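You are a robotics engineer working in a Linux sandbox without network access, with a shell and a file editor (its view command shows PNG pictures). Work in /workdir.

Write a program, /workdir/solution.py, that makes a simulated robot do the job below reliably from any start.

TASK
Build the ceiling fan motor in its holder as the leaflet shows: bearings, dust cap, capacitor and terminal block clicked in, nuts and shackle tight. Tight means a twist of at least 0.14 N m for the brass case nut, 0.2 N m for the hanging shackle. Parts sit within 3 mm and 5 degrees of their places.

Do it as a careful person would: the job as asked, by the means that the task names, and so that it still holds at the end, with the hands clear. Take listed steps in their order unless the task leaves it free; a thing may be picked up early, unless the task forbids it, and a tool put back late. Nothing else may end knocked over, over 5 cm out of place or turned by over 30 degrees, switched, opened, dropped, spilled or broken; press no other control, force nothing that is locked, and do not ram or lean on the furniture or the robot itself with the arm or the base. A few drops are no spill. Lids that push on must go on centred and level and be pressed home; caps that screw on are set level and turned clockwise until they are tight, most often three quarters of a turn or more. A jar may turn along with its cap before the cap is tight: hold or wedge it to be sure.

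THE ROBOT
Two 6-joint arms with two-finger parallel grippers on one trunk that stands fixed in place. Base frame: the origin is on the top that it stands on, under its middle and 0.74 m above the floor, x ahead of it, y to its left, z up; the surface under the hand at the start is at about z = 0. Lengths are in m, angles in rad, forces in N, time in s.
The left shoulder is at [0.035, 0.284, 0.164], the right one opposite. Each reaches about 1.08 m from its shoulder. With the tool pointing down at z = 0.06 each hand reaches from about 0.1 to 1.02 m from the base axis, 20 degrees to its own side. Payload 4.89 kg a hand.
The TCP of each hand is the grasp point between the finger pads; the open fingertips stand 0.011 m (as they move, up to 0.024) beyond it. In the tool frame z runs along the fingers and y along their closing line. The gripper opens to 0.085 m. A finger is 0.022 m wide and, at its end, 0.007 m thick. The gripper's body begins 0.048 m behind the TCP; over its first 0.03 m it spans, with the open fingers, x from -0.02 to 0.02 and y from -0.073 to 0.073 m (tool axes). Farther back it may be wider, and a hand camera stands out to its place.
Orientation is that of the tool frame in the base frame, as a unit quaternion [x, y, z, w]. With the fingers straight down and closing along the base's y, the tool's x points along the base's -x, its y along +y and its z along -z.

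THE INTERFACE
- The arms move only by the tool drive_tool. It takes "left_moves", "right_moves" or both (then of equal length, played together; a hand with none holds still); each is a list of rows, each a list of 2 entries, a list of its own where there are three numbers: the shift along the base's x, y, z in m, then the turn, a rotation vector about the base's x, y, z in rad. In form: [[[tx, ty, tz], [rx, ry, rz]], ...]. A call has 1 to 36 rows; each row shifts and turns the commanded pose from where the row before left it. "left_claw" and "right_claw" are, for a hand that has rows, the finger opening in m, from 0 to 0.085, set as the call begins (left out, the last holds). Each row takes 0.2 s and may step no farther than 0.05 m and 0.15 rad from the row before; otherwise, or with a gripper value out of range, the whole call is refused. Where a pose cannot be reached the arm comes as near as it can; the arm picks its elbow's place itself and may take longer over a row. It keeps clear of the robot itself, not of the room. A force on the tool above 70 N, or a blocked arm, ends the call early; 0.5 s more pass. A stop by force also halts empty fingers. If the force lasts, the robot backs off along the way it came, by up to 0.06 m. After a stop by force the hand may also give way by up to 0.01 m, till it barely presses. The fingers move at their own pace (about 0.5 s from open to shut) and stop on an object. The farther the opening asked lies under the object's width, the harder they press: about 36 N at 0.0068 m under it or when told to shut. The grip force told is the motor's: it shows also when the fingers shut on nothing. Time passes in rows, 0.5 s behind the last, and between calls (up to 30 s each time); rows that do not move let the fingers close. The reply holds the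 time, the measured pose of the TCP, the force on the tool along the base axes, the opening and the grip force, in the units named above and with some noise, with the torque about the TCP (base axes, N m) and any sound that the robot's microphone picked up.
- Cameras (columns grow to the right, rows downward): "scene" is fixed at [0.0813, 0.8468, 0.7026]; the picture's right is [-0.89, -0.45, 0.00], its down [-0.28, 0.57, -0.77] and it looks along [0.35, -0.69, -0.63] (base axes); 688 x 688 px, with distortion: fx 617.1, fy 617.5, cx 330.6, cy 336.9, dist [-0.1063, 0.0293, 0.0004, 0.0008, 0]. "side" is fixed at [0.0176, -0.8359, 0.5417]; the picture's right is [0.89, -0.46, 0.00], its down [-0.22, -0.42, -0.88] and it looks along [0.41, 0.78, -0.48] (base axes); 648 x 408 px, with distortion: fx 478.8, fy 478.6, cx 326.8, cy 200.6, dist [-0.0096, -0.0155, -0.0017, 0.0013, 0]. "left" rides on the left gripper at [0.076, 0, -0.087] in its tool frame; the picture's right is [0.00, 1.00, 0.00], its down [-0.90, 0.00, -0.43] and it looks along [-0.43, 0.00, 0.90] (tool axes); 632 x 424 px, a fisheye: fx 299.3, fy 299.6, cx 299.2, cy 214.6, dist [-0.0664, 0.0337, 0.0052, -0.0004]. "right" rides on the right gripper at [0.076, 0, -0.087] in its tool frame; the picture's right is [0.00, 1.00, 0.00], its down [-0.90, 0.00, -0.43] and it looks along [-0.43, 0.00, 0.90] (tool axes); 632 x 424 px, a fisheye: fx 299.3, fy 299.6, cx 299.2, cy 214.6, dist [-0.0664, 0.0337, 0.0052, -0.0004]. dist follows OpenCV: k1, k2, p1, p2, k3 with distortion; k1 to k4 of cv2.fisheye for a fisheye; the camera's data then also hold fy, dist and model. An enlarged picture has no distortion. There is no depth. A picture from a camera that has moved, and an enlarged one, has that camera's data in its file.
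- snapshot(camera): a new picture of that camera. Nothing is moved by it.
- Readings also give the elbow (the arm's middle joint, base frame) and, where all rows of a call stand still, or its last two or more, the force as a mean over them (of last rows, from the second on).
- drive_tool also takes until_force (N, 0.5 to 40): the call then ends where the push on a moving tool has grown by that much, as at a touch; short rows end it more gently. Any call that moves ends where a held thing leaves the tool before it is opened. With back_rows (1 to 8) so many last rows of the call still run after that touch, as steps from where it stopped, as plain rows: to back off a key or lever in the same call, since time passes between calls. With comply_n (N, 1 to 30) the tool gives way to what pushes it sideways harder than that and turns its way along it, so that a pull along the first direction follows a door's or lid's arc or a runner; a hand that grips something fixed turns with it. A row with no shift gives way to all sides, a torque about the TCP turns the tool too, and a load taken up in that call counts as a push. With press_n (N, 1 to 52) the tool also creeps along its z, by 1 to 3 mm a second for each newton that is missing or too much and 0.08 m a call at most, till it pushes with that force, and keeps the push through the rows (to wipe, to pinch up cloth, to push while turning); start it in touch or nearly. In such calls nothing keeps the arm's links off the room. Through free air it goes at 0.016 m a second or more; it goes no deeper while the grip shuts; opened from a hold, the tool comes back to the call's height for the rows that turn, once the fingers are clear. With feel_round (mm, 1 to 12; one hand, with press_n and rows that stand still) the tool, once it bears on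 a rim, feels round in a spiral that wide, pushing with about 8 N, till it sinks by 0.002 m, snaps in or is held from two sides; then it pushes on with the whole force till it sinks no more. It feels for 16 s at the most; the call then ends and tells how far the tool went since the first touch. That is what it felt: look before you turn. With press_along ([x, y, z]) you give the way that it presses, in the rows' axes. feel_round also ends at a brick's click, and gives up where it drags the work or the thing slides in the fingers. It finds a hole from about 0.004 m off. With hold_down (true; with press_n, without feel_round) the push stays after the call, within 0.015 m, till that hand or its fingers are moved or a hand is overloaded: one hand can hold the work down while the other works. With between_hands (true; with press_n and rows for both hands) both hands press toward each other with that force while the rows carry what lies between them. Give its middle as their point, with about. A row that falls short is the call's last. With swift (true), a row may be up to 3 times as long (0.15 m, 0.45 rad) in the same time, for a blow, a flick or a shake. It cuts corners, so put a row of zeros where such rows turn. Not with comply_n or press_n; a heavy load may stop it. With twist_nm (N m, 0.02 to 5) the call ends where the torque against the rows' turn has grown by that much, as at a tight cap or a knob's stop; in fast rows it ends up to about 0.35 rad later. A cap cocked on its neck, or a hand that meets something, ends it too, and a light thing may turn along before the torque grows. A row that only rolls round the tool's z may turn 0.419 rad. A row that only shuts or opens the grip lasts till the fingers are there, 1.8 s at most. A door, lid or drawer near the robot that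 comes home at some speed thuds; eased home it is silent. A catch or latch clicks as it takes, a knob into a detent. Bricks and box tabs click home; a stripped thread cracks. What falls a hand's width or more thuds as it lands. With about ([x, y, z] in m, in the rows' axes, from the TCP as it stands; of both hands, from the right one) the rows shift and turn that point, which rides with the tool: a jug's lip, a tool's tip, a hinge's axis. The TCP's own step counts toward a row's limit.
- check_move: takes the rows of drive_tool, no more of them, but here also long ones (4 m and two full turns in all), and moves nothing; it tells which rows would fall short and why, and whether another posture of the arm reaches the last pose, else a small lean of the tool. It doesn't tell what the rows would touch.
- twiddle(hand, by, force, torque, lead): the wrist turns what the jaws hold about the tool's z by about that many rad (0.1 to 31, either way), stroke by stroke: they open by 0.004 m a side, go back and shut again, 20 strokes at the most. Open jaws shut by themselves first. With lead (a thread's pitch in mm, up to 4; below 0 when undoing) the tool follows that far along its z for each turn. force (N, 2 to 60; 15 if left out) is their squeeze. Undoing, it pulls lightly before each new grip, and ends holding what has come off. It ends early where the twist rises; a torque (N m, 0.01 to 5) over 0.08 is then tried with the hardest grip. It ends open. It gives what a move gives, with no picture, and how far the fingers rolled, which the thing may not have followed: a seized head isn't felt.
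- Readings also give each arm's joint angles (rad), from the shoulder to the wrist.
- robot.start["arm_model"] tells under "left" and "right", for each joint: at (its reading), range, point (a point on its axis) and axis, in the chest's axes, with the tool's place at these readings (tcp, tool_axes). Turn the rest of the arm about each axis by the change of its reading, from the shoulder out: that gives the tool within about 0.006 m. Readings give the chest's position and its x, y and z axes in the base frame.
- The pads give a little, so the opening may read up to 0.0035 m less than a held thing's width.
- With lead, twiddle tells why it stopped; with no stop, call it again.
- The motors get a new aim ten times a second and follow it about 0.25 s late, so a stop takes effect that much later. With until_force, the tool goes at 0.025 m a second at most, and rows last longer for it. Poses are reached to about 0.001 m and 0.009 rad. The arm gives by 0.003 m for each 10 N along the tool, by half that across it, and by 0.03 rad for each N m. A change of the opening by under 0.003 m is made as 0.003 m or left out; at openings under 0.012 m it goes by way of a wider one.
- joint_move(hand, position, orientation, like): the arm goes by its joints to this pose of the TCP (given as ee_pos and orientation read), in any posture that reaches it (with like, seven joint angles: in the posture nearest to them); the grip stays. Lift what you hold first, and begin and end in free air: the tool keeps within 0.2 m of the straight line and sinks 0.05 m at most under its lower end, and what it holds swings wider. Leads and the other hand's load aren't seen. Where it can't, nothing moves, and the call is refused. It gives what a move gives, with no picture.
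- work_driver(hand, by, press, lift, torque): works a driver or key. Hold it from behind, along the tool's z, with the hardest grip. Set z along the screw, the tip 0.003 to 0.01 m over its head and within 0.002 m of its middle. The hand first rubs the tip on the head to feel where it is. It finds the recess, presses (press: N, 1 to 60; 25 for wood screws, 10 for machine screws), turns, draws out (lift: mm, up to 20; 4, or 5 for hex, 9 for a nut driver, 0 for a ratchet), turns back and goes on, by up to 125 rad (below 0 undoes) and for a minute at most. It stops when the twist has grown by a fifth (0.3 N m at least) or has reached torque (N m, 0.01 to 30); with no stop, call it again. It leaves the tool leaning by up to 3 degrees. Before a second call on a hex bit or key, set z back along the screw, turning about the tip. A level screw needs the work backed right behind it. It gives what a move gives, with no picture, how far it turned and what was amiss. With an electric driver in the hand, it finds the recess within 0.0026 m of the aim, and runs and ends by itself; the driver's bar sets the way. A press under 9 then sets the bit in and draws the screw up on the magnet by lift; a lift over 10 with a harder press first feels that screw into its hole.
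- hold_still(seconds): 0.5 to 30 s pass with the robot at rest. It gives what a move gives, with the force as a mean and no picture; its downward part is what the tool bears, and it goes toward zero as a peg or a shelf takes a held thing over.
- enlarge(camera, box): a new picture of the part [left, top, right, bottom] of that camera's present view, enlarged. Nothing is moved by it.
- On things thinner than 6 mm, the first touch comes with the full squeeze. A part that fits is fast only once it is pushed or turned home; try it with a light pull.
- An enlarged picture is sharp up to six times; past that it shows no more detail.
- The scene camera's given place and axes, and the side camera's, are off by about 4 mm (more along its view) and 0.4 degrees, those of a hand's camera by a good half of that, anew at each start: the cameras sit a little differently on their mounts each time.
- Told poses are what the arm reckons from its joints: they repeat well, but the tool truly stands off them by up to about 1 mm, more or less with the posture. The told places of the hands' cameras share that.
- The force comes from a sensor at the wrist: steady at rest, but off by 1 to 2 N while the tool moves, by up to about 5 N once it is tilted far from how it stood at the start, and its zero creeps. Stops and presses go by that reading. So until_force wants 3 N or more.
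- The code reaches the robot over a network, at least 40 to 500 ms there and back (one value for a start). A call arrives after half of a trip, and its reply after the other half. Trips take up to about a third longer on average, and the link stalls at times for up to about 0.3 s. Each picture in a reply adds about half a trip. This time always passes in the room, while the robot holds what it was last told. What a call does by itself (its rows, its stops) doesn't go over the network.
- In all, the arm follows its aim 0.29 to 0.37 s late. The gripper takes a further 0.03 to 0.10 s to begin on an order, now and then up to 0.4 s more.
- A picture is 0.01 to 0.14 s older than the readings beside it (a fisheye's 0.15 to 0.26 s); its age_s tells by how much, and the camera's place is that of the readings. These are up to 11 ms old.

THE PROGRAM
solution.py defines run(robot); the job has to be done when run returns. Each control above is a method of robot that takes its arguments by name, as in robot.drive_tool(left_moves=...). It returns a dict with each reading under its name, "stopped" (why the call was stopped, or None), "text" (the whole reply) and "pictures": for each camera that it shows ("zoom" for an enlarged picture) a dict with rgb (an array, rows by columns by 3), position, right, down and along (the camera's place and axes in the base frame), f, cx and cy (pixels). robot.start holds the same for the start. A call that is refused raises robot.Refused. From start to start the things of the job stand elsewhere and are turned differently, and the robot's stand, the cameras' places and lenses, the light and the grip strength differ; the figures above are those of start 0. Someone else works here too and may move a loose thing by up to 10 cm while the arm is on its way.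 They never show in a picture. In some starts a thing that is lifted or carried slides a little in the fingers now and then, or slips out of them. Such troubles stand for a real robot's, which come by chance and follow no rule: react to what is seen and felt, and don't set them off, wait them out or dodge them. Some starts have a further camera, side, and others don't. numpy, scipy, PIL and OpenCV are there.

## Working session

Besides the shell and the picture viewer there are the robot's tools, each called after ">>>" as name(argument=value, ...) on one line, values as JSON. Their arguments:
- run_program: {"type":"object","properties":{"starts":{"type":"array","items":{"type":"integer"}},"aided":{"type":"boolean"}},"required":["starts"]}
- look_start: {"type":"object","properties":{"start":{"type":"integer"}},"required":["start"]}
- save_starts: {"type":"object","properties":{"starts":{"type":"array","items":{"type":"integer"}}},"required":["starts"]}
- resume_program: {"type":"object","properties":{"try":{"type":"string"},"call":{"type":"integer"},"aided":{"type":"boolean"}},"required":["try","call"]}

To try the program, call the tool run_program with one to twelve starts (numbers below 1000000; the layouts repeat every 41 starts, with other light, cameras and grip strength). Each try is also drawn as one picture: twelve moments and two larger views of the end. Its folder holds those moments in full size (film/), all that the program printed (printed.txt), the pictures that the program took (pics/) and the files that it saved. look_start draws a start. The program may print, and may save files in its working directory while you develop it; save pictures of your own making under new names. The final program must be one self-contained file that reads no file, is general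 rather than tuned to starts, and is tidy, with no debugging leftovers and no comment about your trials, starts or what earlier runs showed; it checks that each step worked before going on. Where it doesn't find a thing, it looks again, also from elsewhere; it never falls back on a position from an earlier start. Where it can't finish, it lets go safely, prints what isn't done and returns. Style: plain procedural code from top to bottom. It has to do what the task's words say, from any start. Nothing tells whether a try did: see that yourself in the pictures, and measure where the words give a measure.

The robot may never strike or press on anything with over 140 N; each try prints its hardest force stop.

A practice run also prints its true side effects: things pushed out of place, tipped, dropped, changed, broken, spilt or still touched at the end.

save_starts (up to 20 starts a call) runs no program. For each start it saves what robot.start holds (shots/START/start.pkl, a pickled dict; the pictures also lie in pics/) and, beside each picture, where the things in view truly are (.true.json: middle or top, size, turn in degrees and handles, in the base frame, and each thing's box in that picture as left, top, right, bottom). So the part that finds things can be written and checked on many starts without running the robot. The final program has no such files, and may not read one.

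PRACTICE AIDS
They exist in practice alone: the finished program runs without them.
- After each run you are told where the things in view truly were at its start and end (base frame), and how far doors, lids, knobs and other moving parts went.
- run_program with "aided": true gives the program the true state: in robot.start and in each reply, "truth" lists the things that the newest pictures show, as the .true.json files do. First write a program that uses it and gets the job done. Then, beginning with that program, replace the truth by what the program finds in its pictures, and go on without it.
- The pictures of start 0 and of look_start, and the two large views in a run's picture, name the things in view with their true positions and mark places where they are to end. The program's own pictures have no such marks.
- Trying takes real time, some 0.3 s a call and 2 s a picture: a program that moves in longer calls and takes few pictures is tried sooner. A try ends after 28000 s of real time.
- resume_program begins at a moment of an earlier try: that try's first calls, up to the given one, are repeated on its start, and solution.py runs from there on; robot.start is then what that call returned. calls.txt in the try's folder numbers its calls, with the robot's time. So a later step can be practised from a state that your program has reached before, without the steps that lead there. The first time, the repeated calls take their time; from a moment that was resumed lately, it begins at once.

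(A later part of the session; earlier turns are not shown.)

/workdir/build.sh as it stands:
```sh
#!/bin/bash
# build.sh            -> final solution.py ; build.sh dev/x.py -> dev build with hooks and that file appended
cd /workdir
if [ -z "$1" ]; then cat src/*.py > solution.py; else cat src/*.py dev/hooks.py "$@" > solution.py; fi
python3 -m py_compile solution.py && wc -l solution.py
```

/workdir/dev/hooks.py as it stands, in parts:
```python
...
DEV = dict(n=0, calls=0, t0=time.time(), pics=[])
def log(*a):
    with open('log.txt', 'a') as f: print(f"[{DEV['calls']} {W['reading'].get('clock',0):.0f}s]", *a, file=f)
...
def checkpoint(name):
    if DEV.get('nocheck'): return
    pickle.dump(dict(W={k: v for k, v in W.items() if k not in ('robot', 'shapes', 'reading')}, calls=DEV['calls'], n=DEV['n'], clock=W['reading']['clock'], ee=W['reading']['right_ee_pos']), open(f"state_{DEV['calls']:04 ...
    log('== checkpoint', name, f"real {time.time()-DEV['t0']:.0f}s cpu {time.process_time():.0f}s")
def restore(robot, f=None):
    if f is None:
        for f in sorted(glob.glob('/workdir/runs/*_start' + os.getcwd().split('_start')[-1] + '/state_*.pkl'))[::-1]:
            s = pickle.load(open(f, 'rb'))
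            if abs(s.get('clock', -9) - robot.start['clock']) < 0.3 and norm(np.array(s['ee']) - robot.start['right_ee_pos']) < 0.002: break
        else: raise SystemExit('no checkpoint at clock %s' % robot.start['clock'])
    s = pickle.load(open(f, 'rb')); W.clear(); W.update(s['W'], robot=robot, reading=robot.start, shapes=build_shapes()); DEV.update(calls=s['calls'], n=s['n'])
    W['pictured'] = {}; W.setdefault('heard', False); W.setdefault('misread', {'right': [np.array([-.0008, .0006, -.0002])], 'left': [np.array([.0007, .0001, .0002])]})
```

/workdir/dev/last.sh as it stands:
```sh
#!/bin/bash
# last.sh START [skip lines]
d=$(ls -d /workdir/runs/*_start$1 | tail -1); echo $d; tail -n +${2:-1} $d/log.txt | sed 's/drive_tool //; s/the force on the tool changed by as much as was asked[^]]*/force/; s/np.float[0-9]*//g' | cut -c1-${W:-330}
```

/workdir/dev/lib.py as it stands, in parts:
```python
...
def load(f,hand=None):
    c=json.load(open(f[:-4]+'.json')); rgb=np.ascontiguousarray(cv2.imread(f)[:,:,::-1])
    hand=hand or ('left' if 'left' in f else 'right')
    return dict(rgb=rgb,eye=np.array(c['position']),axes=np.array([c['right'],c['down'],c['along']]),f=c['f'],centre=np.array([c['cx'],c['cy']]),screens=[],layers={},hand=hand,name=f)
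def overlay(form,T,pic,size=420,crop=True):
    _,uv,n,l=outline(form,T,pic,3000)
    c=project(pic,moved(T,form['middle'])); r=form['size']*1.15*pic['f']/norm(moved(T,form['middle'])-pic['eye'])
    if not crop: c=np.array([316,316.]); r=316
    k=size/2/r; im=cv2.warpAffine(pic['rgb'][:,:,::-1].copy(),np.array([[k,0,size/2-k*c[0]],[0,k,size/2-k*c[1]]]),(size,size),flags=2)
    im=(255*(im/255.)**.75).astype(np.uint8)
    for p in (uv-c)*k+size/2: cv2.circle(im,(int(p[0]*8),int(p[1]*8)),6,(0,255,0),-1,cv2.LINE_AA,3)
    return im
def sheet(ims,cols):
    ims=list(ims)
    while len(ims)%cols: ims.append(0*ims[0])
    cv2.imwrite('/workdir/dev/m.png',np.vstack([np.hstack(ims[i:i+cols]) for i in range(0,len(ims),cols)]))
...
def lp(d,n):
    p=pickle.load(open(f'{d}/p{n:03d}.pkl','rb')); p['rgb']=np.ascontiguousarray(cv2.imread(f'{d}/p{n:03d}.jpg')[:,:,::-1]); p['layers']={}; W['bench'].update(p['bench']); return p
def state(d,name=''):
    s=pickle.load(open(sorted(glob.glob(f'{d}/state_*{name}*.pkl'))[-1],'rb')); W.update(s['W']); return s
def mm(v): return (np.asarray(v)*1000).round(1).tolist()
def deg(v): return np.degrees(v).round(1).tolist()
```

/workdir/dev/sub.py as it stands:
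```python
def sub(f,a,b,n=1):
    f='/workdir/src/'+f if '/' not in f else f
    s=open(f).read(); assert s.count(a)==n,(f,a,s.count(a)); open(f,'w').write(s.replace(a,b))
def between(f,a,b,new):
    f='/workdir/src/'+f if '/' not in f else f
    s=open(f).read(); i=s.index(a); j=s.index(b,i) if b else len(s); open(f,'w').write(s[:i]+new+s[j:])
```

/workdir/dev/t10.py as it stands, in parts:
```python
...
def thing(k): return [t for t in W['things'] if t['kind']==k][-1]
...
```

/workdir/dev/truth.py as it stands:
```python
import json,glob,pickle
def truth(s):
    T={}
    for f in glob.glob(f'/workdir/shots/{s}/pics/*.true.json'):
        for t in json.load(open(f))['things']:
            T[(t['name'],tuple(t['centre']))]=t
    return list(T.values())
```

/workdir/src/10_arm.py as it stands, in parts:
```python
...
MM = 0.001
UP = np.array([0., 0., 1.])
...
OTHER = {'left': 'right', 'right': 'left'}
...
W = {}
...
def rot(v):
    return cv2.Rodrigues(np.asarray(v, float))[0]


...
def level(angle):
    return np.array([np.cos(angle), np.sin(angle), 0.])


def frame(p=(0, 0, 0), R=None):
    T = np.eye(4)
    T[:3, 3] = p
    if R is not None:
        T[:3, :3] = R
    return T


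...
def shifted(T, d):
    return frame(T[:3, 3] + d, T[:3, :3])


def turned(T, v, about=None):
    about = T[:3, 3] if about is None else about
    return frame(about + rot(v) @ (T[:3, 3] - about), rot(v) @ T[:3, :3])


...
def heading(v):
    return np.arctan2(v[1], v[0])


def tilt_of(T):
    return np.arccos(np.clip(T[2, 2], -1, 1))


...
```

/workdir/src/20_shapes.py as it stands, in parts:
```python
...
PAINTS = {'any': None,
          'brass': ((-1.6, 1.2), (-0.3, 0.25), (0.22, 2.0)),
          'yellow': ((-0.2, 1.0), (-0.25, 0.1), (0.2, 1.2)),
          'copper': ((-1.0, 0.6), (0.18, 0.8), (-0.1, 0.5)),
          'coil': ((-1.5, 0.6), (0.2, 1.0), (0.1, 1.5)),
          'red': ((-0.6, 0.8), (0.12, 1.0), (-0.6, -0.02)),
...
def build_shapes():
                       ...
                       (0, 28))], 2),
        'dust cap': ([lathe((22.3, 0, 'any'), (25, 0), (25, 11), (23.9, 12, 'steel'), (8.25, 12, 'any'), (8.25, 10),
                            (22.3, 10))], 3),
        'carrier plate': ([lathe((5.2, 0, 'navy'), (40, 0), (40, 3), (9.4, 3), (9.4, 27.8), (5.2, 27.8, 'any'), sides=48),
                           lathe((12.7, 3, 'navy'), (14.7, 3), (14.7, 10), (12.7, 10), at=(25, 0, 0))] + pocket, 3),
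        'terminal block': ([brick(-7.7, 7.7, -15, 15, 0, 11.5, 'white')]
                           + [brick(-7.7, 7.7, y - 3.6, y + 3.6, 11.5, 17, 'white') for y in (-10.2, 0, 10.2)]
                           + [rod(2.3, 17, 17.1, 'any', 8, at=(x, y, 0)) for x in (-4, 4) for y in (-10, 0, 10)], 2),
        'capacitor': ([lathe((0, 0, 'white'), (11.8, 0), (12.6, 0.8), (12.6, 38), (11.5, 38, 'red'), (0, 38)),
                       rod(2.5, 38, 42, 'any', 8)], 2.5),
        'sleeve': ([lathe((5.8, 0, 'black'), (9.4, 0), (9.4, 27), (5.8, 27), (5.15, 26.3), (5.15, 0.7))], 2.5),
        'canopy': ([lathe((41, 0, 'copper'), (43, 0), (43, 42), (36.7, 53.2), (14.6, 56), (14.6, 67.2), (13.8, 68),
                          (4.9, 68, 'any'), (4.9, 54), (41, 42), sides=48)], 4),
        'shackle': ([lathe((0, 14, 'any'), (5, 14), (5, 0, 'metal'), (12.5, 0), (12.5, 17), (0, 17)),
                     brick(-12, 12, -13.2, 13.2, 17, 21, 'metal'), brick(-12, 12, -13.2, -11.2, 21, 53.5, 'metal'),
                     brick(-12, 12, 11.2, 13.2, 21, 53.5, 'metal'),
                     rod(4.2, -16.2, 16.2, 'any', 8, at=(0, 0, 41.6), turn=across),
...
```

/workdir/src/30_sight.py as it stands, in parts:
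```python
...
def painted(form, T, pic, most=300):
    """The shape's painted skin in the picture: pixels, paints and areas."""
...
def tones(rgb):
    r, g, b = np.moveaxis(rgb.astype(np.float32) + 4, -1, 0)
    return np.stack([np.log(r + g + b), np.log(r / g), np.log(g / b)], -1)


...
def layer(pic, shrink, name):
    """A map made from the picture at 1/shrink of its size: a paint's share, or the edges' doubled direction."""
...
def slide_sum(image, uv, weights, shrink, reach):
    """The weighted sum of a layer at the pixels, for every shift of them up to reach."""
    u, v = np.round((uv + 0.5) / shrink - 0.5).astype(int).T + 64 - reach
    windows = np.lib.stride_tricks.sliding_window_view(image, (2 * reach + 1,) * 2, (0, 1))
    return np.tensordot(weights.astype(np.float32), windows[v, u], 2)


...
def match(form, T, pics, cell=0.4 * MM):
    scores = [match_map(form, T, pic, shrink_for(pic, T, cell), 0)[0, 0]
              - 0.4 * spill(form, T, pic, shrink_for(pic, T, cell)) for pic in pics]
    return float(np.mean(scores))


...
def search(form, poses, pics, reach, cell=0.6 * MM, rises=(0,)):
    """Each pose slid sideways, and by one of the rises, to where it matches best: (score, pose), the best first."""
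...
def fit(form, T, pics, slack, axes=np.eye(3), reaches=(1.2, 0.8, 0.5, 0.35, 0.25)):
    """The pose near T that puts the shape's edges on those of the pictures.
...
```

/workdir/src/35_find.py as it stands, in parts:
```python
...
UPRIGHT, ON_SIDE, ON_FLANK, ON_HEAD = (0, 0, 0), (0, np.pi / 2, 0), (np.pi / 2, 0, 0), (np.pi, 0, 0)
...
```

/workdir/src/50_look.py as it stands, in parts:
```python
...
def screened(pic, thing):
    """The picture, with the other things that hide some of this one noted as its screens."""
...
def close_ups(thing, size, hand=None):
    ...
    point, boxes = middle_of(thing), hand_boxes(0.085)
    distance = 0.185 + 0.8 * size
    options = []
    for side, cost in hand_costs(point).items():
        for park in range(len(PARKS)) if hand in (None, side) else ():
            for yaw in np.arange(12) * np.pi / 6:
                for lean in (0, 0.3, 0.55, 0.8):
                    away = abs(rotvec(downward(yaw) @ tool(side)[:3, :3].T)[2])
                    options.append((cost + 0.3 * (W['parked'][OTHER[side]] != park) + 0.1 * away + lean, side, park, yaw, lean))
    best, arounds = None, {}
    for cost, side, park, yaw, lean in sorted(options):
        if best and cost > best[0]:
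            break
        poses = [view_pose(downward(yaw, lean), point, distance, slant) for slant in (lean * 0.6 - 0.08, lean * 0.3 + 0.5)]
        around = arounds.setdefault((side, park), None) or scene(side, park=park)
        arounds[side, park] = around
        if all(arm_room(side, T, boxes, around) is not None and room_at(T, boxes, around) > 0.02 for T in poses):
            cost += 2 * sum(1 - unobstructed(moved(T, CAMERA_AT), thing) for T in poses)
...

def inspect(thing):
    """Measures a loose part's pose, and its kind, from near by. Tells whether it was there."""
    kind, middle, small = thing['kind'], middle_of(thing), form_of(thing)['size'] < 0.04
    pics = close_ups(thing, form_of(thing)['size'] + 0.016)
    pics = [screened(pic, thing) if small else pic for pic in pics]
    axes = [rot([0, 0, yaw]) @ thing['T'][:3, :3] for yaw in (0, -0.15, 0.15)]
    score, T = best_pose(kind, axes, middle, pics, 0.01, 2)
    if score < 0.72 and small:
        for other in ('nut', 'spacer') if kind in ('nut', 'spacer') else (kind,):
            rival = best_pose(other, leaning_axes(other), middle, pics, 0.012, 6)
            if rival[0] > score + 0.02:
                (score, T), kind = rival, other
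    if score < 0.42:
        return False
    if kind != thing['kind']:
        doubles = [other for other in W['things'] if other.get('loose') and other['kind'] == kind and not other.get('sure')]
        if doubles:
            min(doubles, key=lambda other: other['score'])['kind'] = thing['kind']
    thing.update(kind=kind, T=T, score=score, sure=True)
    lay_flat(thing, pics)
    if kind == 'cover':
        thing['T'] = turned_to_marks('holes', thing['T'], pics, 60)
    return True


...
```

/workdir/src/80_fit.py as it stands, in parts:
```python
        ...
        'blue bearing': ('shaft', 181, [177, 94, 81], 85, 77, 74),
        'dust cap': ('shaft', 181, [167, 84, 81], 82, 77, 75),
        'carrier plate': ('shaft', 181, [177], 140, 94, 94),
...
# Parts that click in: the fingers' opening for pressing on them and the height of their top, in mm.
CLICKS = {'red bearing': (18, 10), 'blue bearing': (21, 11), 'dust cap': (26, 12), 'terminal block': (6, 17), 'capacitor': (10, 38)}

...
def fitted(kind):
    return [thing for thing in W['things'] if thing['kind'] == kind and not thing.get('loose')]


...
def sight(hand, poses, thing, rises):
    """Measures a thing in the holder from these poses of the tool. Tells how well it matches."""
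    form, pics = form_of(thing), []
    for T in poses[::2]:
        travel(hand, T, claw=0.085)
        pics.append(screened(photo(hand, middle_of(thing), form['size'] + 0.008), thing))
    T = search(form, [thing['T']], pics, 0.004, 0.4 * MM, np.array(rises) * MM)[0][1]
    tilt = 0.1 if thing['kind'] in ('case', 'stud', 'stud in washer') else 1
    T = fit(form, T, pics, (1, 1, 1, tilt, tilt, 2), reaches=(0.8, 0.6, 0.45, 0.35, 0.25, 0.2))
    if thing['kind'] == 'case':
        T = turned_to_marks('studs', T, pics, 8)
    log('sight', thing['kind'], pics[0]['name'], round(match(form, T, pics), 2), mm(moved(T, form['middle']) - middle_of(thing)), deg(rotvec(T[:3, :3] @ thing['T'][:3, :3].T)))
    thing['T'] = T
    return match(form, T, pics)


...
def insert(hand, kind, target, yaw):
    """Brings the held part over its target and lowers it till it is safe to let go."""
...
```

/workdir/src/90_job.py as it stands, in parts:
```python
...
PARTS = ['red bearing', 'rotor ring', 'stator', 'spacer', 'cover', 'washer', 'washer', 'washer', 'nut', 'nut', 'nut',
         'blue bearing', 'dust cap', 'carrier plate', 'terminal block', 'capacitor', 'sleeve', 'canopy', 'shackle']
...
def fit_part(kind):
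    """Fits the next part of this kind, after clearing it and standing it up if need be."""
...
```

View /workdir/dev/m.png

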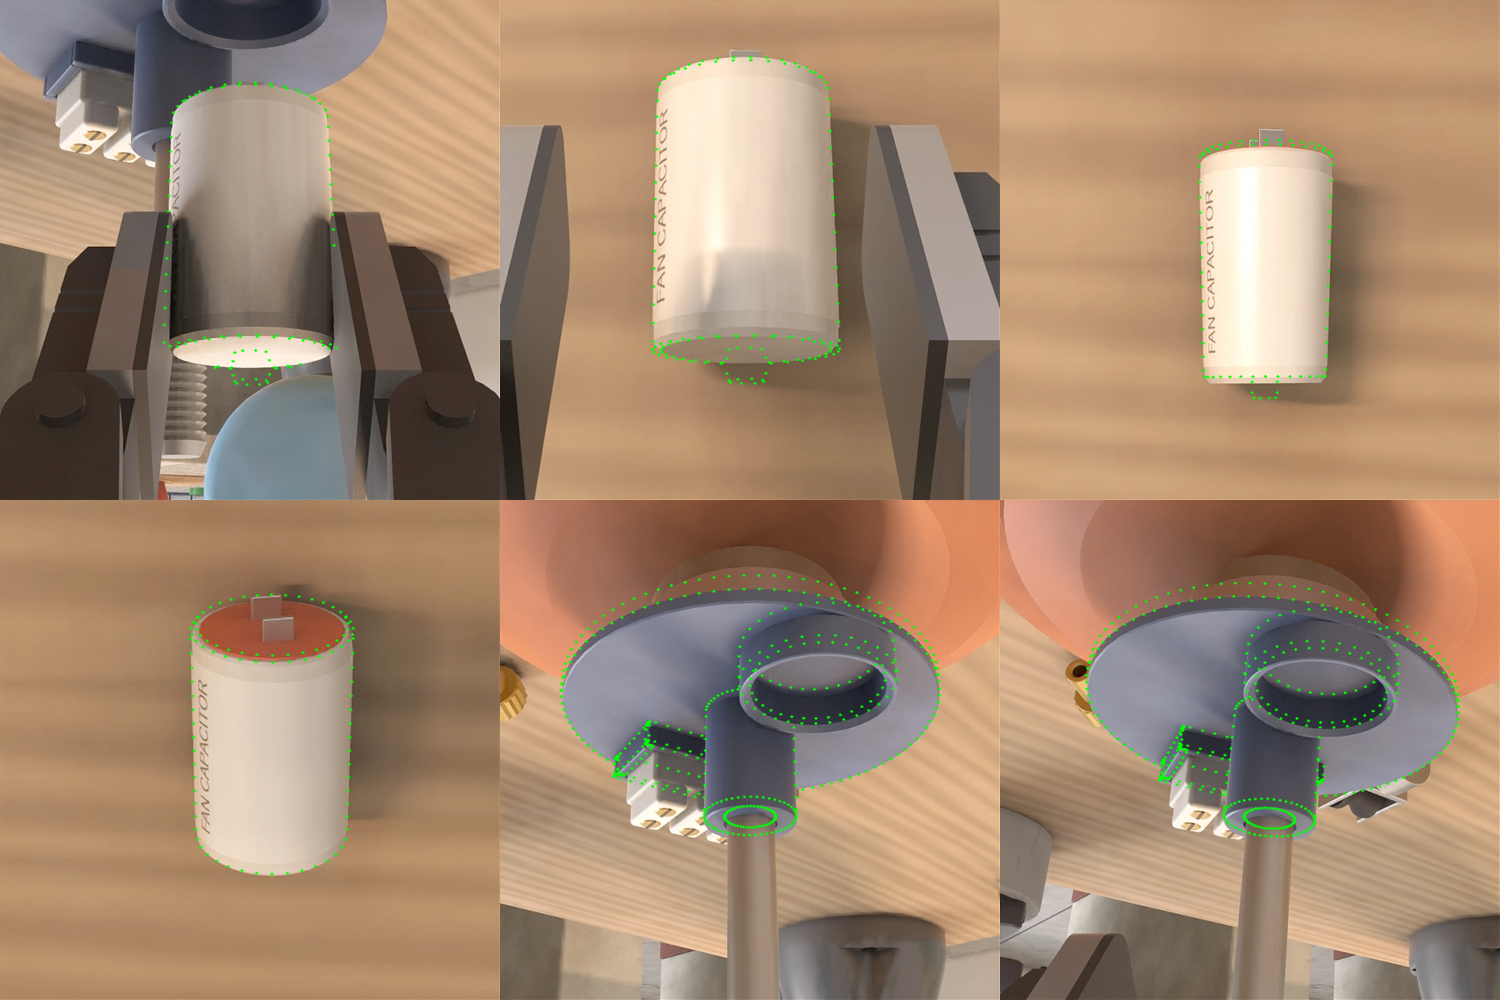

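```bash
cd /workdir && cat dev/t14.py; cat > dev/t16.py <<'EOF'
exec(open('/workdir/dev/lib.py').read())
d='/workdir/runs/031_start0'
s=state(d,'0289_carrier')
pl=fitted('carrier plate')[0]; T=pl['T'].copy(); print(mm(T[:3,3]))
ims=[overlay(SH['carrier plate'],T,lp(d,n),750) for n in (73,81)]
sheet(ims,2)
EOF
python3 dev/t16.py
```

```text
exec(open('/workdir/dev/lib.py').read())
def tune(make,x,groups,slack,step=1,rounds=((.4,(-1,-.5,.5,1)),(.25,(-.4,-.2,.2,.4)),(.15,(-.2,-.1,.1,.2)),(.12,(-.1,-.05,.05,.1)))):
    """groups: [(T, pics)]"""
    x=dict(x); Ts=[T for T,_ in groups]
    def cost(x,sg):
        f=shape(make(**x),step); s=0
        for (_,ps),T in zip(groups,Ts):
            for p in ps:
                _,_,o,w=edge_offsets(f,T,p,sg); s+=(w*np.exp(-.5*(o/sg)**2)).sum()
        return s/sum(len(g[1]) for g in groups)
    for sg,ds in rounds:
      for _ in range(2):
        f=shape(make(**x),step); Ts=[fit(f,T,ps,slack,reaches=(.8,.5,.35,.25,.2)) for (_,ps),T in zip(groups,Ts)]
        for k in x: x[k]+=max((cost({**x,k:x[k]+d},sg*MM),-abs(d),d) for d in (0,)+ds)[2]
    print({k:round(v,2) for k,v in x.items()},round(cost(x,sg*MM),2),[mm(T[:3,3]) for T in Ts])
    return shape(make(**x),step),Ts
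if __name__=='__main__':
    d='runs/018_start0'; state(d,'washer'); C=frame([.3656,.0304,0])
    gs=[(C@frame(np.r_[STUDS[i],0]*MM),[lp(d,n),lp(d,n+1)]) for i,n in ((0,51),(1,59),(1,64))]
    gs[0][1].append(lp(d,54)); gs[2][1].append(lp(d,67))
    mk=lambda r,t,h,b:[lathe((0,b,'any'),(r,b),(r,63-h,'grey'),(t,63,'any'),(0,63),sides=16)]
    gs=[(search(shape(mk(2.5,1.5,3,48.5),1),[T],ps,.003,.3*MM,np.arange(-2,4)*MM)[0][1],ps) for T,ps in gs]
    f,Ts=tune(mk,dict(r=2.5,t=1.5,h=3,b=48.5),gs,(1,1,1,.01,.01,.01),.7)
    ims=[overlay(f,T,p,310) for T,(_,ps) in zip(Ts,gs) for p in ps]
    ws=[(frame([x,y,.020]),[lp(d,n),lp(d,n+1),lp(d,k)]) for x,y,n,k in ((.4381,-.2583,49,53),(.4377,-.3046,57,61),(.4378,-.3505,62,66))]
    f,Ts=tune(lambda a,b,c,e,h:[lathe((a,.3,'any'),(b,0),(c,0),(e,.3),(e,h-.3),(c,h,'steel'),(b,h,'any'),(a,h-.3))],dict(a=3,b=3.3,c=7.7,e=8,h=2),ws,(1,1,1,.01,.01,.01))
    ims+=[overlay(f,T,p,310) for T,(_,ps) in zip(Ts,ws) for p in ps]
    sheet(ims,6)
[365.9, 30.8, 94.1]
```

View /workdir/dev/m.png

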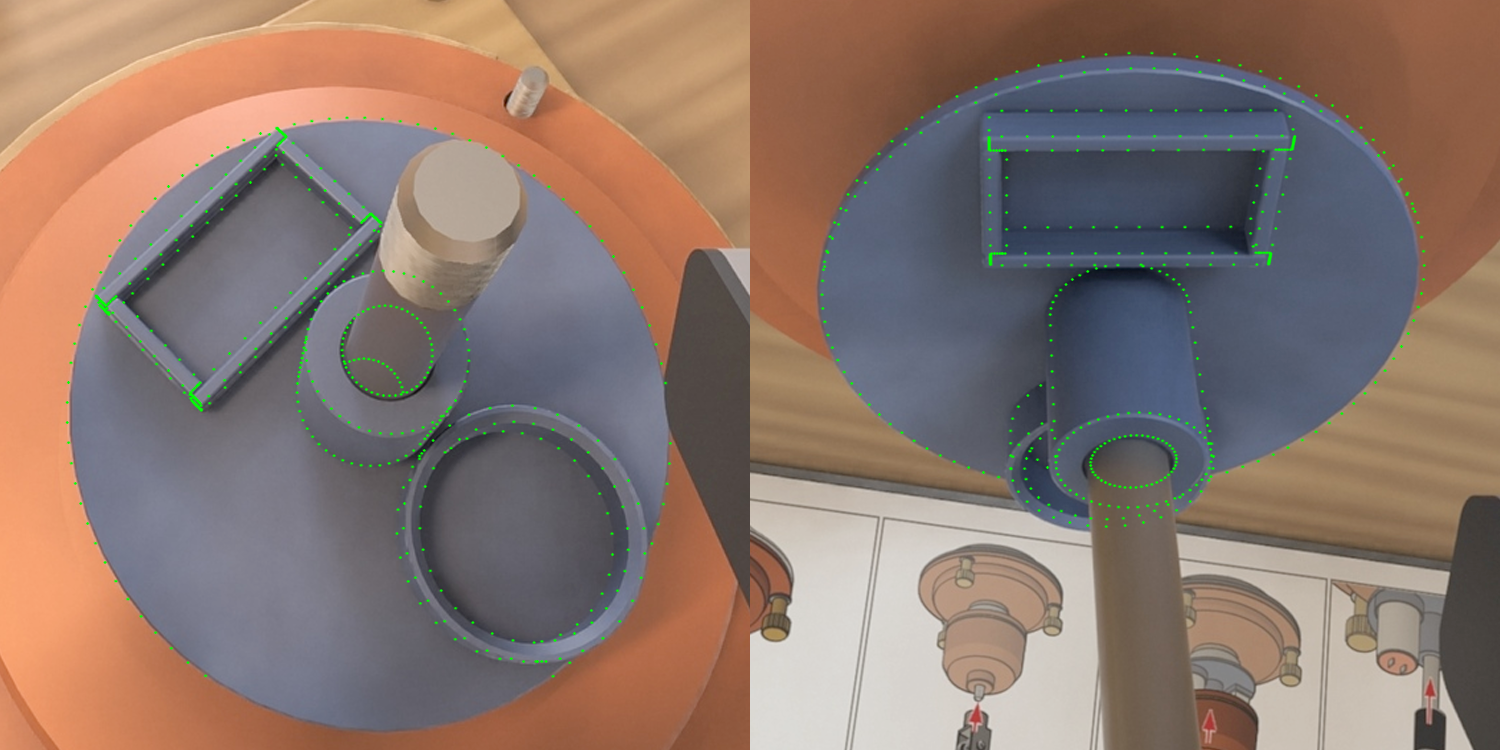

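```bash
cd /workdir
python3 - <<'EOF'
import sys; sys.path.insert(0,'/workdir/dev')
from sub import *
sub('80_fit.py',"'dust cap': ('shaft', 181, [167, 84, 81], 82, 77, 75)","'dust cap': ('shaft', 181, [167, 84, 81], 82, 77, 77)")
sub('80_fit.py',"'capacitor': (10, 38)","'capacitor': (14, 38)")
sub('80_fit.py',"""    T = search(form, [thing['T']], pics, 0.004, 0.4 * MM, np.array(rises) * MM)[0][1]
    tilt = 0.1 if thing['kind'] in ('case', 'stud', 'stud in washer') else 1
    T = fit(form, T, pics, (1, 1, 1, tilt, tilt, 2), reaches=(0.8, 0.6, 0.45, 0.35, 0.25, 0.2))
""","""    tilt, turns = 0.1 if thing['kind'] in ('case', 'stud', 'stud in washer') else 1, [np.zeros(3)]
    if thing['kind'] in ('carrier plate', 'terminal block', 'capacitor', 'canopy'):
        turns += [0.035 * level(angle) for angle in np.arange(6) * np.pi / 3]
    yaws = np.radians(np.arange(-12, 13, 3)) if thing['kind'] in ('carrier plate', 'terminal block', 'shackle') else [0]
    poses = [turned(turned(thing['T'], yaw * UP), turn) for yaw in yaws for turn in turns]
    T = max((fit(form, T, pics, (1, 1, 1, tilt, tilt, 2), reaches=(0.8, 0.6, 0.45, 0.35, 0.25, 0.2))
             for _, T in search(form, poses, pics, 0.004, 0.4 * MM, np.array(rises) * MM)[:3]), key=lambda T: match(form, T, pics))
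""")
sub('50_look.py','''def inspect(thing):''','''def red_end_first(T, pics):
    """The capacitor's pose, or that pose end for end, whichever has its red end where the pictures show it."""
    form = W['shapes']['capacitor']

    def merit(T):
        redness = 0
        for pic in pics:
            uv, paint, area = painted(form, T, pic, 2000)
            red = paint == list(PAINTS).index('red')
            if red.any():
                redness += slide_sum(layer(pic, 1, 'red'), uv[red], area[red, None], 1, 0)[0, 0] - 0.5 * area[red].sum()
        return match(form, T, pics) + redness / (20 * MM) ** 2

    return max((T, fit(form, T @ frame(38 * MM * UP, rot(ON_HEAD)), pics, (1, 1, 1, 2, 2, 2))), key=merit)


def inspect(thing):''')
sub('50_look.py',"""    thing.update(kind=kind, T=T, score=score, sure=True)
""","""    thing.update(kind=kind, T=red_end_first(T, pics) if kind == 'capacitor' else T, score=score, sure=True)
""")
sub('50_look.py',"""                    options.append((cost + 0.3 * (W['parked'][OTHER[side]] != park) + 0.1 * away + lean, side, park, yaw, lean))
""","""                    away += 8 * abs(thing['T'][:3, 2] @ level(yaw + np.pi / 2)) ** 2 * (thing['kind'] == 'capacitor')
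                    options.append((cost + 0.3 * (W['parked'][OTHER[side]] != park) + 0.1 * away + lean, side, park, yaw, lean))
""")
EOF
cat > dev/t16.py <<'EOF'
exec(open('/workdir/dev/lib.py').read())
d='/workdir/runs/031_start0'
s=state(d,'capacitor_in')
cap=W['held']['left']; form=SH['capacitor']
pics=[lp(d,91),lp(d,92)]
T=red_end_first(cap['T'],pics); print(T[:3,2],cap['T'][:3,2],match(form,T,pics),match(form,cap['T'],pics))
T2=red_end_first(T,pics); print(T2[:3,2])
T2=red_end_first(cap['T'],pics[:1]); print(T2[:3,2])
ims=[overlay(form,T,p,500) for p in pics]
pl=fitted('carrier plate')[0]; pics=[screened(lp(d,n),pl) for n in (93,94)]; form=SH['carrier plate']
turns=[np.zeros(3)]+[0.035 * level(angle) for angle in np.arange(6) * np.pi / 3]
poses = [turned(turned(pl['T'], yaw * UP), turn) for yaw in np.radians(np.arange(-12, 13, 3)) for turn in turns]
t=time.time()
for sc,T in search(form, poses, pics, 0.004, 0.4 * MM, np.array([-1,0,1]) * MM)[:3][::-1]:
    T=fit(form, T, pics, (1, 1, 1, 1, 1, 2), reaches=(0.8, 0.6, 0.45, 0.35, 0.25, 0.2)); print(sc,match(form,T,pics),mm(T[:3,3]),deg(tilt_of(T)),deg(heading(T[:3,0])))
print(time.time()-t)
ims.append(overlay(form,T,pics[0],500))
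sheet(ims,3)
EOF
python3 dev/t16.py
```

```text
[ 0.99997911  0.00483036 -0.0042948 ] [ 0.99997911  0.00483036 -0.0042948 ] 0.7554501295089722 0.7554501295089722
[ 0.99997911  0.00483036 -0.0042948 ]
[-0.99992137 -0.0050881  -0.01146173]
0.6276953220367432 0.6754674315452576 [365.9, 29.6, 93.9] 2.2 16.9
0.6294048428535461 0.7120897769927979 [365.8, 29.6, 93.9] 2.0 14.0
0.6604095697402954 0.7129740715026855 [365.7, 29.4, 93.7] 2.0 15.1
0.6223239898681641
```

View /workdir/dev/m.png

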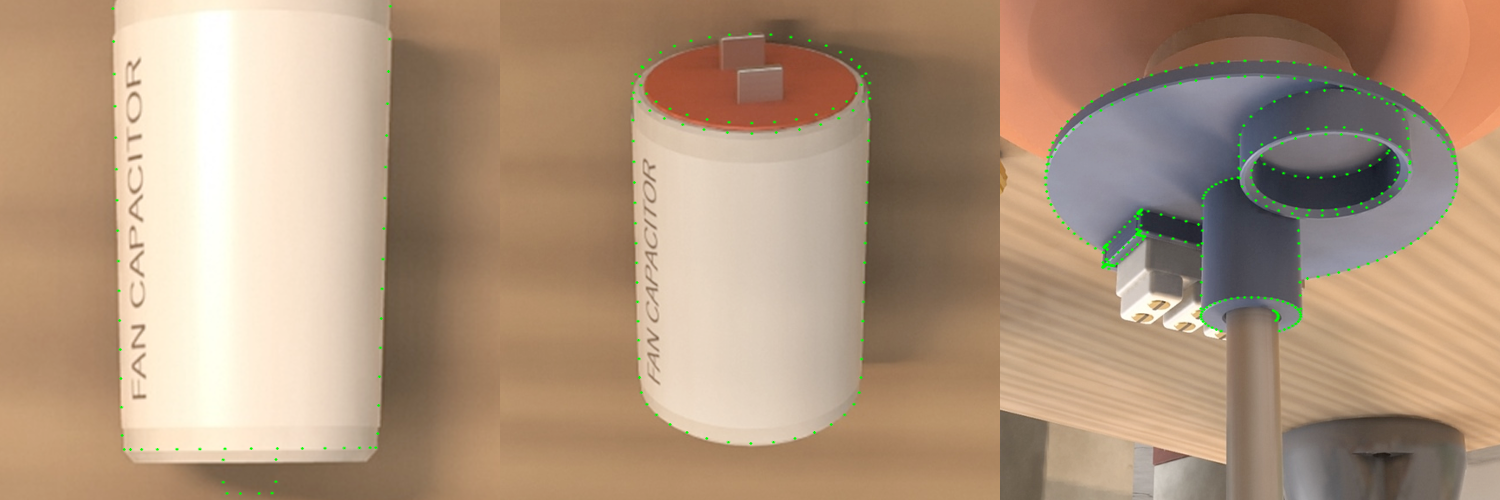

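```bash
cd /workdir && python3 - <<'EOF'
import sys; sys.path.insert(0,'/workdir/dev')
from sub import *
sub('20_shapes.py',"(12.6, 38), (11.5, 38, 'red'), (0, 38)),","(12.6, 37.2), (11.8, 38), (11.2, 38, 'copper'), (0, 38)),")
sub('50_look.py',"red = paint == list(PAINTS).index('red')","red = paint == list(PAINTS).index('copper')")
sub('50_look.py',"layer(pic, 1, 'red'), uv[red]","layer(pic, 1, 'copper'), uv[red]")
EOF
cat > dev/t16.py <<'EOF'
exec(open('/workdir/dev/lib.py').read())
d='/workdir/runs/031_start0'
s=state(d,'capacitor_in')
cap=W['held']['left']; form=SH['capacitor']
pics=[lp(d,91),lp(d,92)]
p=pics[1]; print(tones(p['rgb'][150:170,280:300]).mean((0,1))-W['bench']['left'])
T=red_end_first(cap['T'],pics); print(T[:3,2],cap['T'][:3,2],match(form,T,pics),match(form,cap['T'],pics))
T2=red_end_first(T,pics); print(T2[:3,2])
T2=red_end_first(cap['T'],pics[:1]); print(T2[:3,2])
EOF
python3 dev/t16.py
cat > dev/e9.py <<'EOF'
def run(robot):
    try:
        restore(robot)
        DEV['lenient'] = True
        for kind in PARTS[15:]:
            fit_part(kind); checkpoint(kind.split()[0])
    except Exception:
        log(traceback.format_exc())
EOF
./build.sh dev/e9.py
```

```text
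[-0.4431944   0.589804    0.14680457]
[-0.99983507 -0.00538696 -0.0173439 ] [ 0.99997911  0.00483036 -0.0042948 ] 0.7953767776489258 0.7036080360412598
[-0.99983507 -0.00538696 -0.0173439 ]
[-0.99989912 -0.00468575 -0.01340905]
2041 solution.py
```

>>> resume_program(try="031_start0", call=338)

```text
start 0: the program crashed; ended at 844 s after 0 calls; force stops 0; side effects: none; picture: runs/032_start0/film.png
truly, at the start (base frame, m): bright rotor ring middle [0.621, 0.421, 0.01], turned 5.0 degrees; rewound stator middle [0.441, -0.148, 0.082], turned -69.0 degrees; brass spacer middle [0.227, -0.244, 0.007], turned -83.0 degrees; small copper-brown cover middle [0.44, 0.23, 0.019], turned -90.0 degrees; case washer middle [0.438, -0.259, 0.021], turned -90.0 degrees; case washer middle [0.438, -0.305, 0.021], turned -90.0 degrees; case washer middle [0.438, -0.351, 0.021], turned -90.0 degrees; blue carrier plate middle [0.204, 0.397, 0.014], turned -13.0 degrees; black rubber sleeve middle [0.301, -0.342, 0.014], turned -51.0 degrees; copper-brown canopy middle [0.176, 0.147, 0.034], turned 104.0 degrees; red-sealed bearing middle [0.184, -0.294, 0.005], turned 33.0 degrees; brass case nut middle [0.214, 0.016, 0.01], turned 49.0 degrees; brass case nut middle [0.238, -0.057, 0.01], turned 30.0 degrees; brass case nut middle [0.23, -0.382, 0.01], turned 114.0 degrees; blue-sealed bearing middle [0.261, -0.148, 0.006], turned -2.0 degrees; steel dust cap middle [0.548, -0.386, 0.006], turned 168.0 degrees
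truly, at the end (base frame, m): rewound stator middle [0.366, 0.03, 0.099], turned 18.0 degrees; brass spacer middle [0.366, 0.03, 0.067], turned -171.0 degrees; small copper-brown cover middle [0.366, 0.03, 0.063], turned -90.0 degrees; case washer middle [0.438, -0.259, 0.021], turned -90.0 degrees; case washer middle [0.438, -0.305, 0.021], turned -90.0 degrees; case washer middle [0.438, -0.351, 0.021], turned -90.0 degrees; blue carrier plate middle [0.366, 0.03, 0.108], turned 15.0 degrees; black rubber sleeve middle [0.301, -0.342, 0.014], turned -51.0 degrees; copper-brown canopy middle [0.176, 0.147, 0.034], turned 104.0 degrees; brass case nut middle [0.214, 0.016, 0.01], turned 49.0 degrees; brass case nut middle [0.238, -0.057, 0.01], turned 30.0 degrees; brass case nut middle [0.23, -0.382, 0.01], turned 114.0 degrees; blue-sealed bearing middle [0.366, 0.03, 0.08], turned 97.0 degrees; steel dust cap middle [0.366, 0.03, 0.083], turned 138.0 degrees; white can capacitor middle [0.239, 0.27, 0.013], turned 159.0 degrees; terminal block middle [0.343, 0.024, 0.105], turned 15.0 degrees
no checkpoint at clock 843.1
```

```bash
cd /workdir && W=280 dev/last.sh 0
```

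```text
/workdir/runs/032_start0tail: cannot open '/workdir/runs/032_start0/log.txt' for reading: No such file or directory
```

```bash
cd /workdir && sed -i "s/robot.start\['clock'\]) < 0.3/robot.start['clock']) < 2.5/" dev/hooks.py && python3 -c "
import pickle; s=pickle.load(open('/workdir/runs/031_start0/state_0338_terminal.pkl','rb')); print(s['clock'], s['ee'])" && ./build.sh dev/e9.py
```

```text
842.8 [0.3337, 0.0383, 0.1719]
2041 solution.py
```

>>> resume_program(try="031_start0", call=338)

```text
start 0: the program ran to its end; ended at 1005 s after 62 calls; force stops 0; side effects: cf sleeve is still touched; picture: runs/033_start0/film.png
truly, at the start (base frame, m): bright rotor ring middle [0.621, 0.421, 0.01], turned 5.0 degrees; rewound stator middle [0.441, -0.148, 0.082], turned -69.0 degrees; brass spacer middle [0.227, -0.244, 0.007], turned -83.0 degrees; small copper-brown cover middle [0.44, 0.23, 0.019], turned -90.0 degrees; case washer middle [0.438, -0.259, 0.021], turned -90.0 degrees; case washer middle [0.438, -0.305, 0.021], turned -90.0 degrees; case washer middle [0.438, -0.351, 0.021], turned -90.0 degrees; blue carrier plate middle [0.204, 0.397, 0.014], turned -13.0 degrees; black rubber sleeve middle [0.301, -0.342, 0.014], turned -51.0 degrees; copper-brown canopy middle [0.176, 0.147, 0.034], turned 104.0 degrees; red-sealed bearing middle [0.184, -0.294, 0.005], turned 33.0 degrees; brass case nut middle [0.214, 0.016, 0.01], turned 49.0 degrees; brass case nut middle [0.238, -0.057, 0.01], turned 30.0 degrees; brass case nut middle [0.23, -0.382, 0.01], turned 114.0 degrees; blue-sealed bearing middle [0.261, -0.148, 0.006], turned -2.0 degrees; steel dust cap middle [0.548, -0.386, 0.006], turned 168.0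 degrees
truly, at the end (base frame, m): rewound stator middle [0.367, 0.029, 0.099], turned 18.0 degrees; small copper-brown cover middle [0.367, 0.03, 0.063], turned -90.0 degrees; case washer middle [0.438, -0.259, 0.021], turned -90.0 degrees; case washer middle [0.438, -0.305, 0.021], turned -90.0 degrees; case washer middle [0.438, -0.351, 0.021], turned -90.0 degrees; blue carrier plate middle [0.367, 0.029, 0.108], turned 15.0 degrees; black rubber sleeve middle [0.368, 0.031, 0.19], turned -81.0 degrees; copper-brown canopy middle [0.176, 0.147, 0.034], turned 104.0 degrees; brass case nut middle [0.214, 0.016, 0.01], turned 49.0 degrees; brass case nut middle [0.238, -0.057, 0.01], turned 30.0 degrees; brass case nut middle [0.23, -0.382, 0.01], turned 114.0 degrees; steel dust cap middle [0.367, 0.029, 0.083], turned 138.0 degrees; white can capacitor middle [0.391, 0.036, 0.118], turned 31.0 degrees; terminal block middle [0.344, 0.023, 0.106], turned 15.0 degrees; hanging shackle middle [0.237, -0.115, 0.012], turned -178.0 degrees; small motor housing middle [0.366, 0.03, 0.038], turned -90.0 degrees
```

```bash
cd /workdir && W=280 dev/last.sh 0
```

```text
/workdir/runs/033_start0
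[343 856s] located capacitor 87 0.77 [239.2, 270.7, 12.6] 90.0
[343 856s] plan ['left', 0, -40] 1.56 -165.0
[347 865s] sight carrier plate p089 0.72 [-0.7, -0.6, 0.3] [1.3, -2.1, 0.8]
[349 874s] hover capacitor p091 0.73 0.71 search [-1.0, 0.5, 0.0] fit [-0.7, 0.4, -0.1] [-0.1, -0.2, 0.1]
[351 880s] gripped [-0.2, -0.1, 0.1] width 25.0 25.2 35.9 [-0.1  0.7  1.3]
[355 892s] in hand p092 0.59 0.58 1 [-0.1, 0.0, -0.0] [0.2, 0.0, -0.1]
[355 892s]   slid p092 0.59 0.59 1 [-0.1, 0.0, 0.1] [0.3, 0.5, -0.2]
[357 898s] slid to 7.9 [-0.2  1.5  1.9]
[358 900s] slid to 7.9 [0.1 1.5 1.9]
[358 900s] == checkpoint capacitor_in real 70s cpu 2s
[363 911s] press touch 5.2
[364 914s]    {'press_n': 32, 'press_along': [0, 0, -1]} -> [] [401.2, 42.8, 159.1] F [-1.4, 1.8, 32.1] M [-0.35, 0.27, 0.27] w 0.0144
[364 914s] pressed [0.6, 0.4, 1.3]
[367 919s] height after press 2.1 False
[371 926s] press touch 2.8
[372 930s]    {'press_n': 45, 'press_along': [0, 0, -1]} -> ['heard: snap'] [404.9, 44.9, 156.0] F [7.8, 8.1, 44.6] M [-0.05, 0.32, 0.05] w 0.0121
[372 930s] pressed [4.3, 2.5, -1.8]
[373 931s]    {} -> ['stopped in row 3 (left hand): the held thing left the tool; the commanded pose is now the measured one'] [402.8, 43.6, 157.9] F [1.9, 2.3, 4.7] M [-0.1, -0.05, 0.18] w 0.0144
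[375 935s] height after press 0.1 True
[380 940s] sight capacitor p093 0.63 [0.3, 0.1, 0.4] [-0.5, 0.2, 0.2]
[380 940s] == checkpoint capacitor real 149s cpu 3s
[385 955s] located sleeve 95 0.74 [301.2, -341.2, 13.5] 0.0
[385 955s] plan ['right', 0, 40] 1.05 -30.0
[389 962s] sight shaft p097 0.38 [1.2, -0.0, -2.0] [0.0, 0.1, -0.0]
[391 968s] hover sleeve p099 0.86 0.68 search [0.0, 1.0, 0.0] fit [-0.1, 0.7, 0.1] [0.0, -0.0, -0.0]
[393 973s] gripped [0.2, 0.1, 0.3] width 13.3 18.8 35.6 [-1.3  0.4  1.7]
[396 980s] in hand p100 0.49 0.48 0 [0.4, -0.8, 0.3] [-0.1, 0.0, -0.1]
[396 980s]   slid p100 0.49 0.58 0 [-3.5, -0.4, 4.9] [-0.8, -3.5, -0.7]
[398 985s] slid to 178.9 [-1.7 -0.4  2.3]
[399 987s] slid to 178.9 [-1.5 -0.5  2.8]
[400 1004s]    {'press_n': 8, 'feel_round': 3, 'press_along': [0, 0, -1]} -> ['the right tool went since the first touch: [0.002, 0.0001, 0.0001]'] [375.6, 34.2, 211.7] F [-2.6, 0.1, 7.9] M [0.08, -0.19, 0.06] w 0.0133
[400 1004s] felt [2.2, -0.2, 0.2]
[400 1004s] Traceback (most recent call last):
  File "solution.py", line 2039, in run
    fit_part(kind); checkpoint(kind.split()[0])
    ~~~~~~~~^^^^^^
  File "solution.py", line 1940, in fit_part
    mount(hand, thing, target, yaw)
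    ~~~~~^^^^^^^^^^^^^^^^^^^^^^^^^^
  File "solution.py", line 1856, in mount
    insert(hand, kind, target, yaw)
    ~~~~~~^^^^^^^^^^^^^^^^^^^^^^^^^
  File "solution.py", line 1741, in insert
    raise Trouble(f'the {kind} does not go in')
<run_path>.Trouble: the sleeve does not go in
```

```bash
cd /workdir && cat > dev/t16.py <<'EOF'
exec(open('/workdir/dev/lib.py').read())
d='/workdir/runs/033_start0'
s=state(d,'0380_capacitor')
sh=dict(kind='shaft',T=shifted(W['case']['T'],np.array([1.2,0,-2])*MM))
ims=[overlay(SH['shaft'],sh['T'],screened(lp(d,n),sh),500) for n in (97,98)]
ims.append(cv2.resize(lp(d,100)['rgb'][:,:,::-1],(500,500)))
ims+= [cv2.resize(lp(d,n)['rgb'][:,:,::-1],(500,500)) for n in (99,93,95)]
sheet(ims,3)
EOF
python3 dev/t16.py
```

```text
(no output)
```

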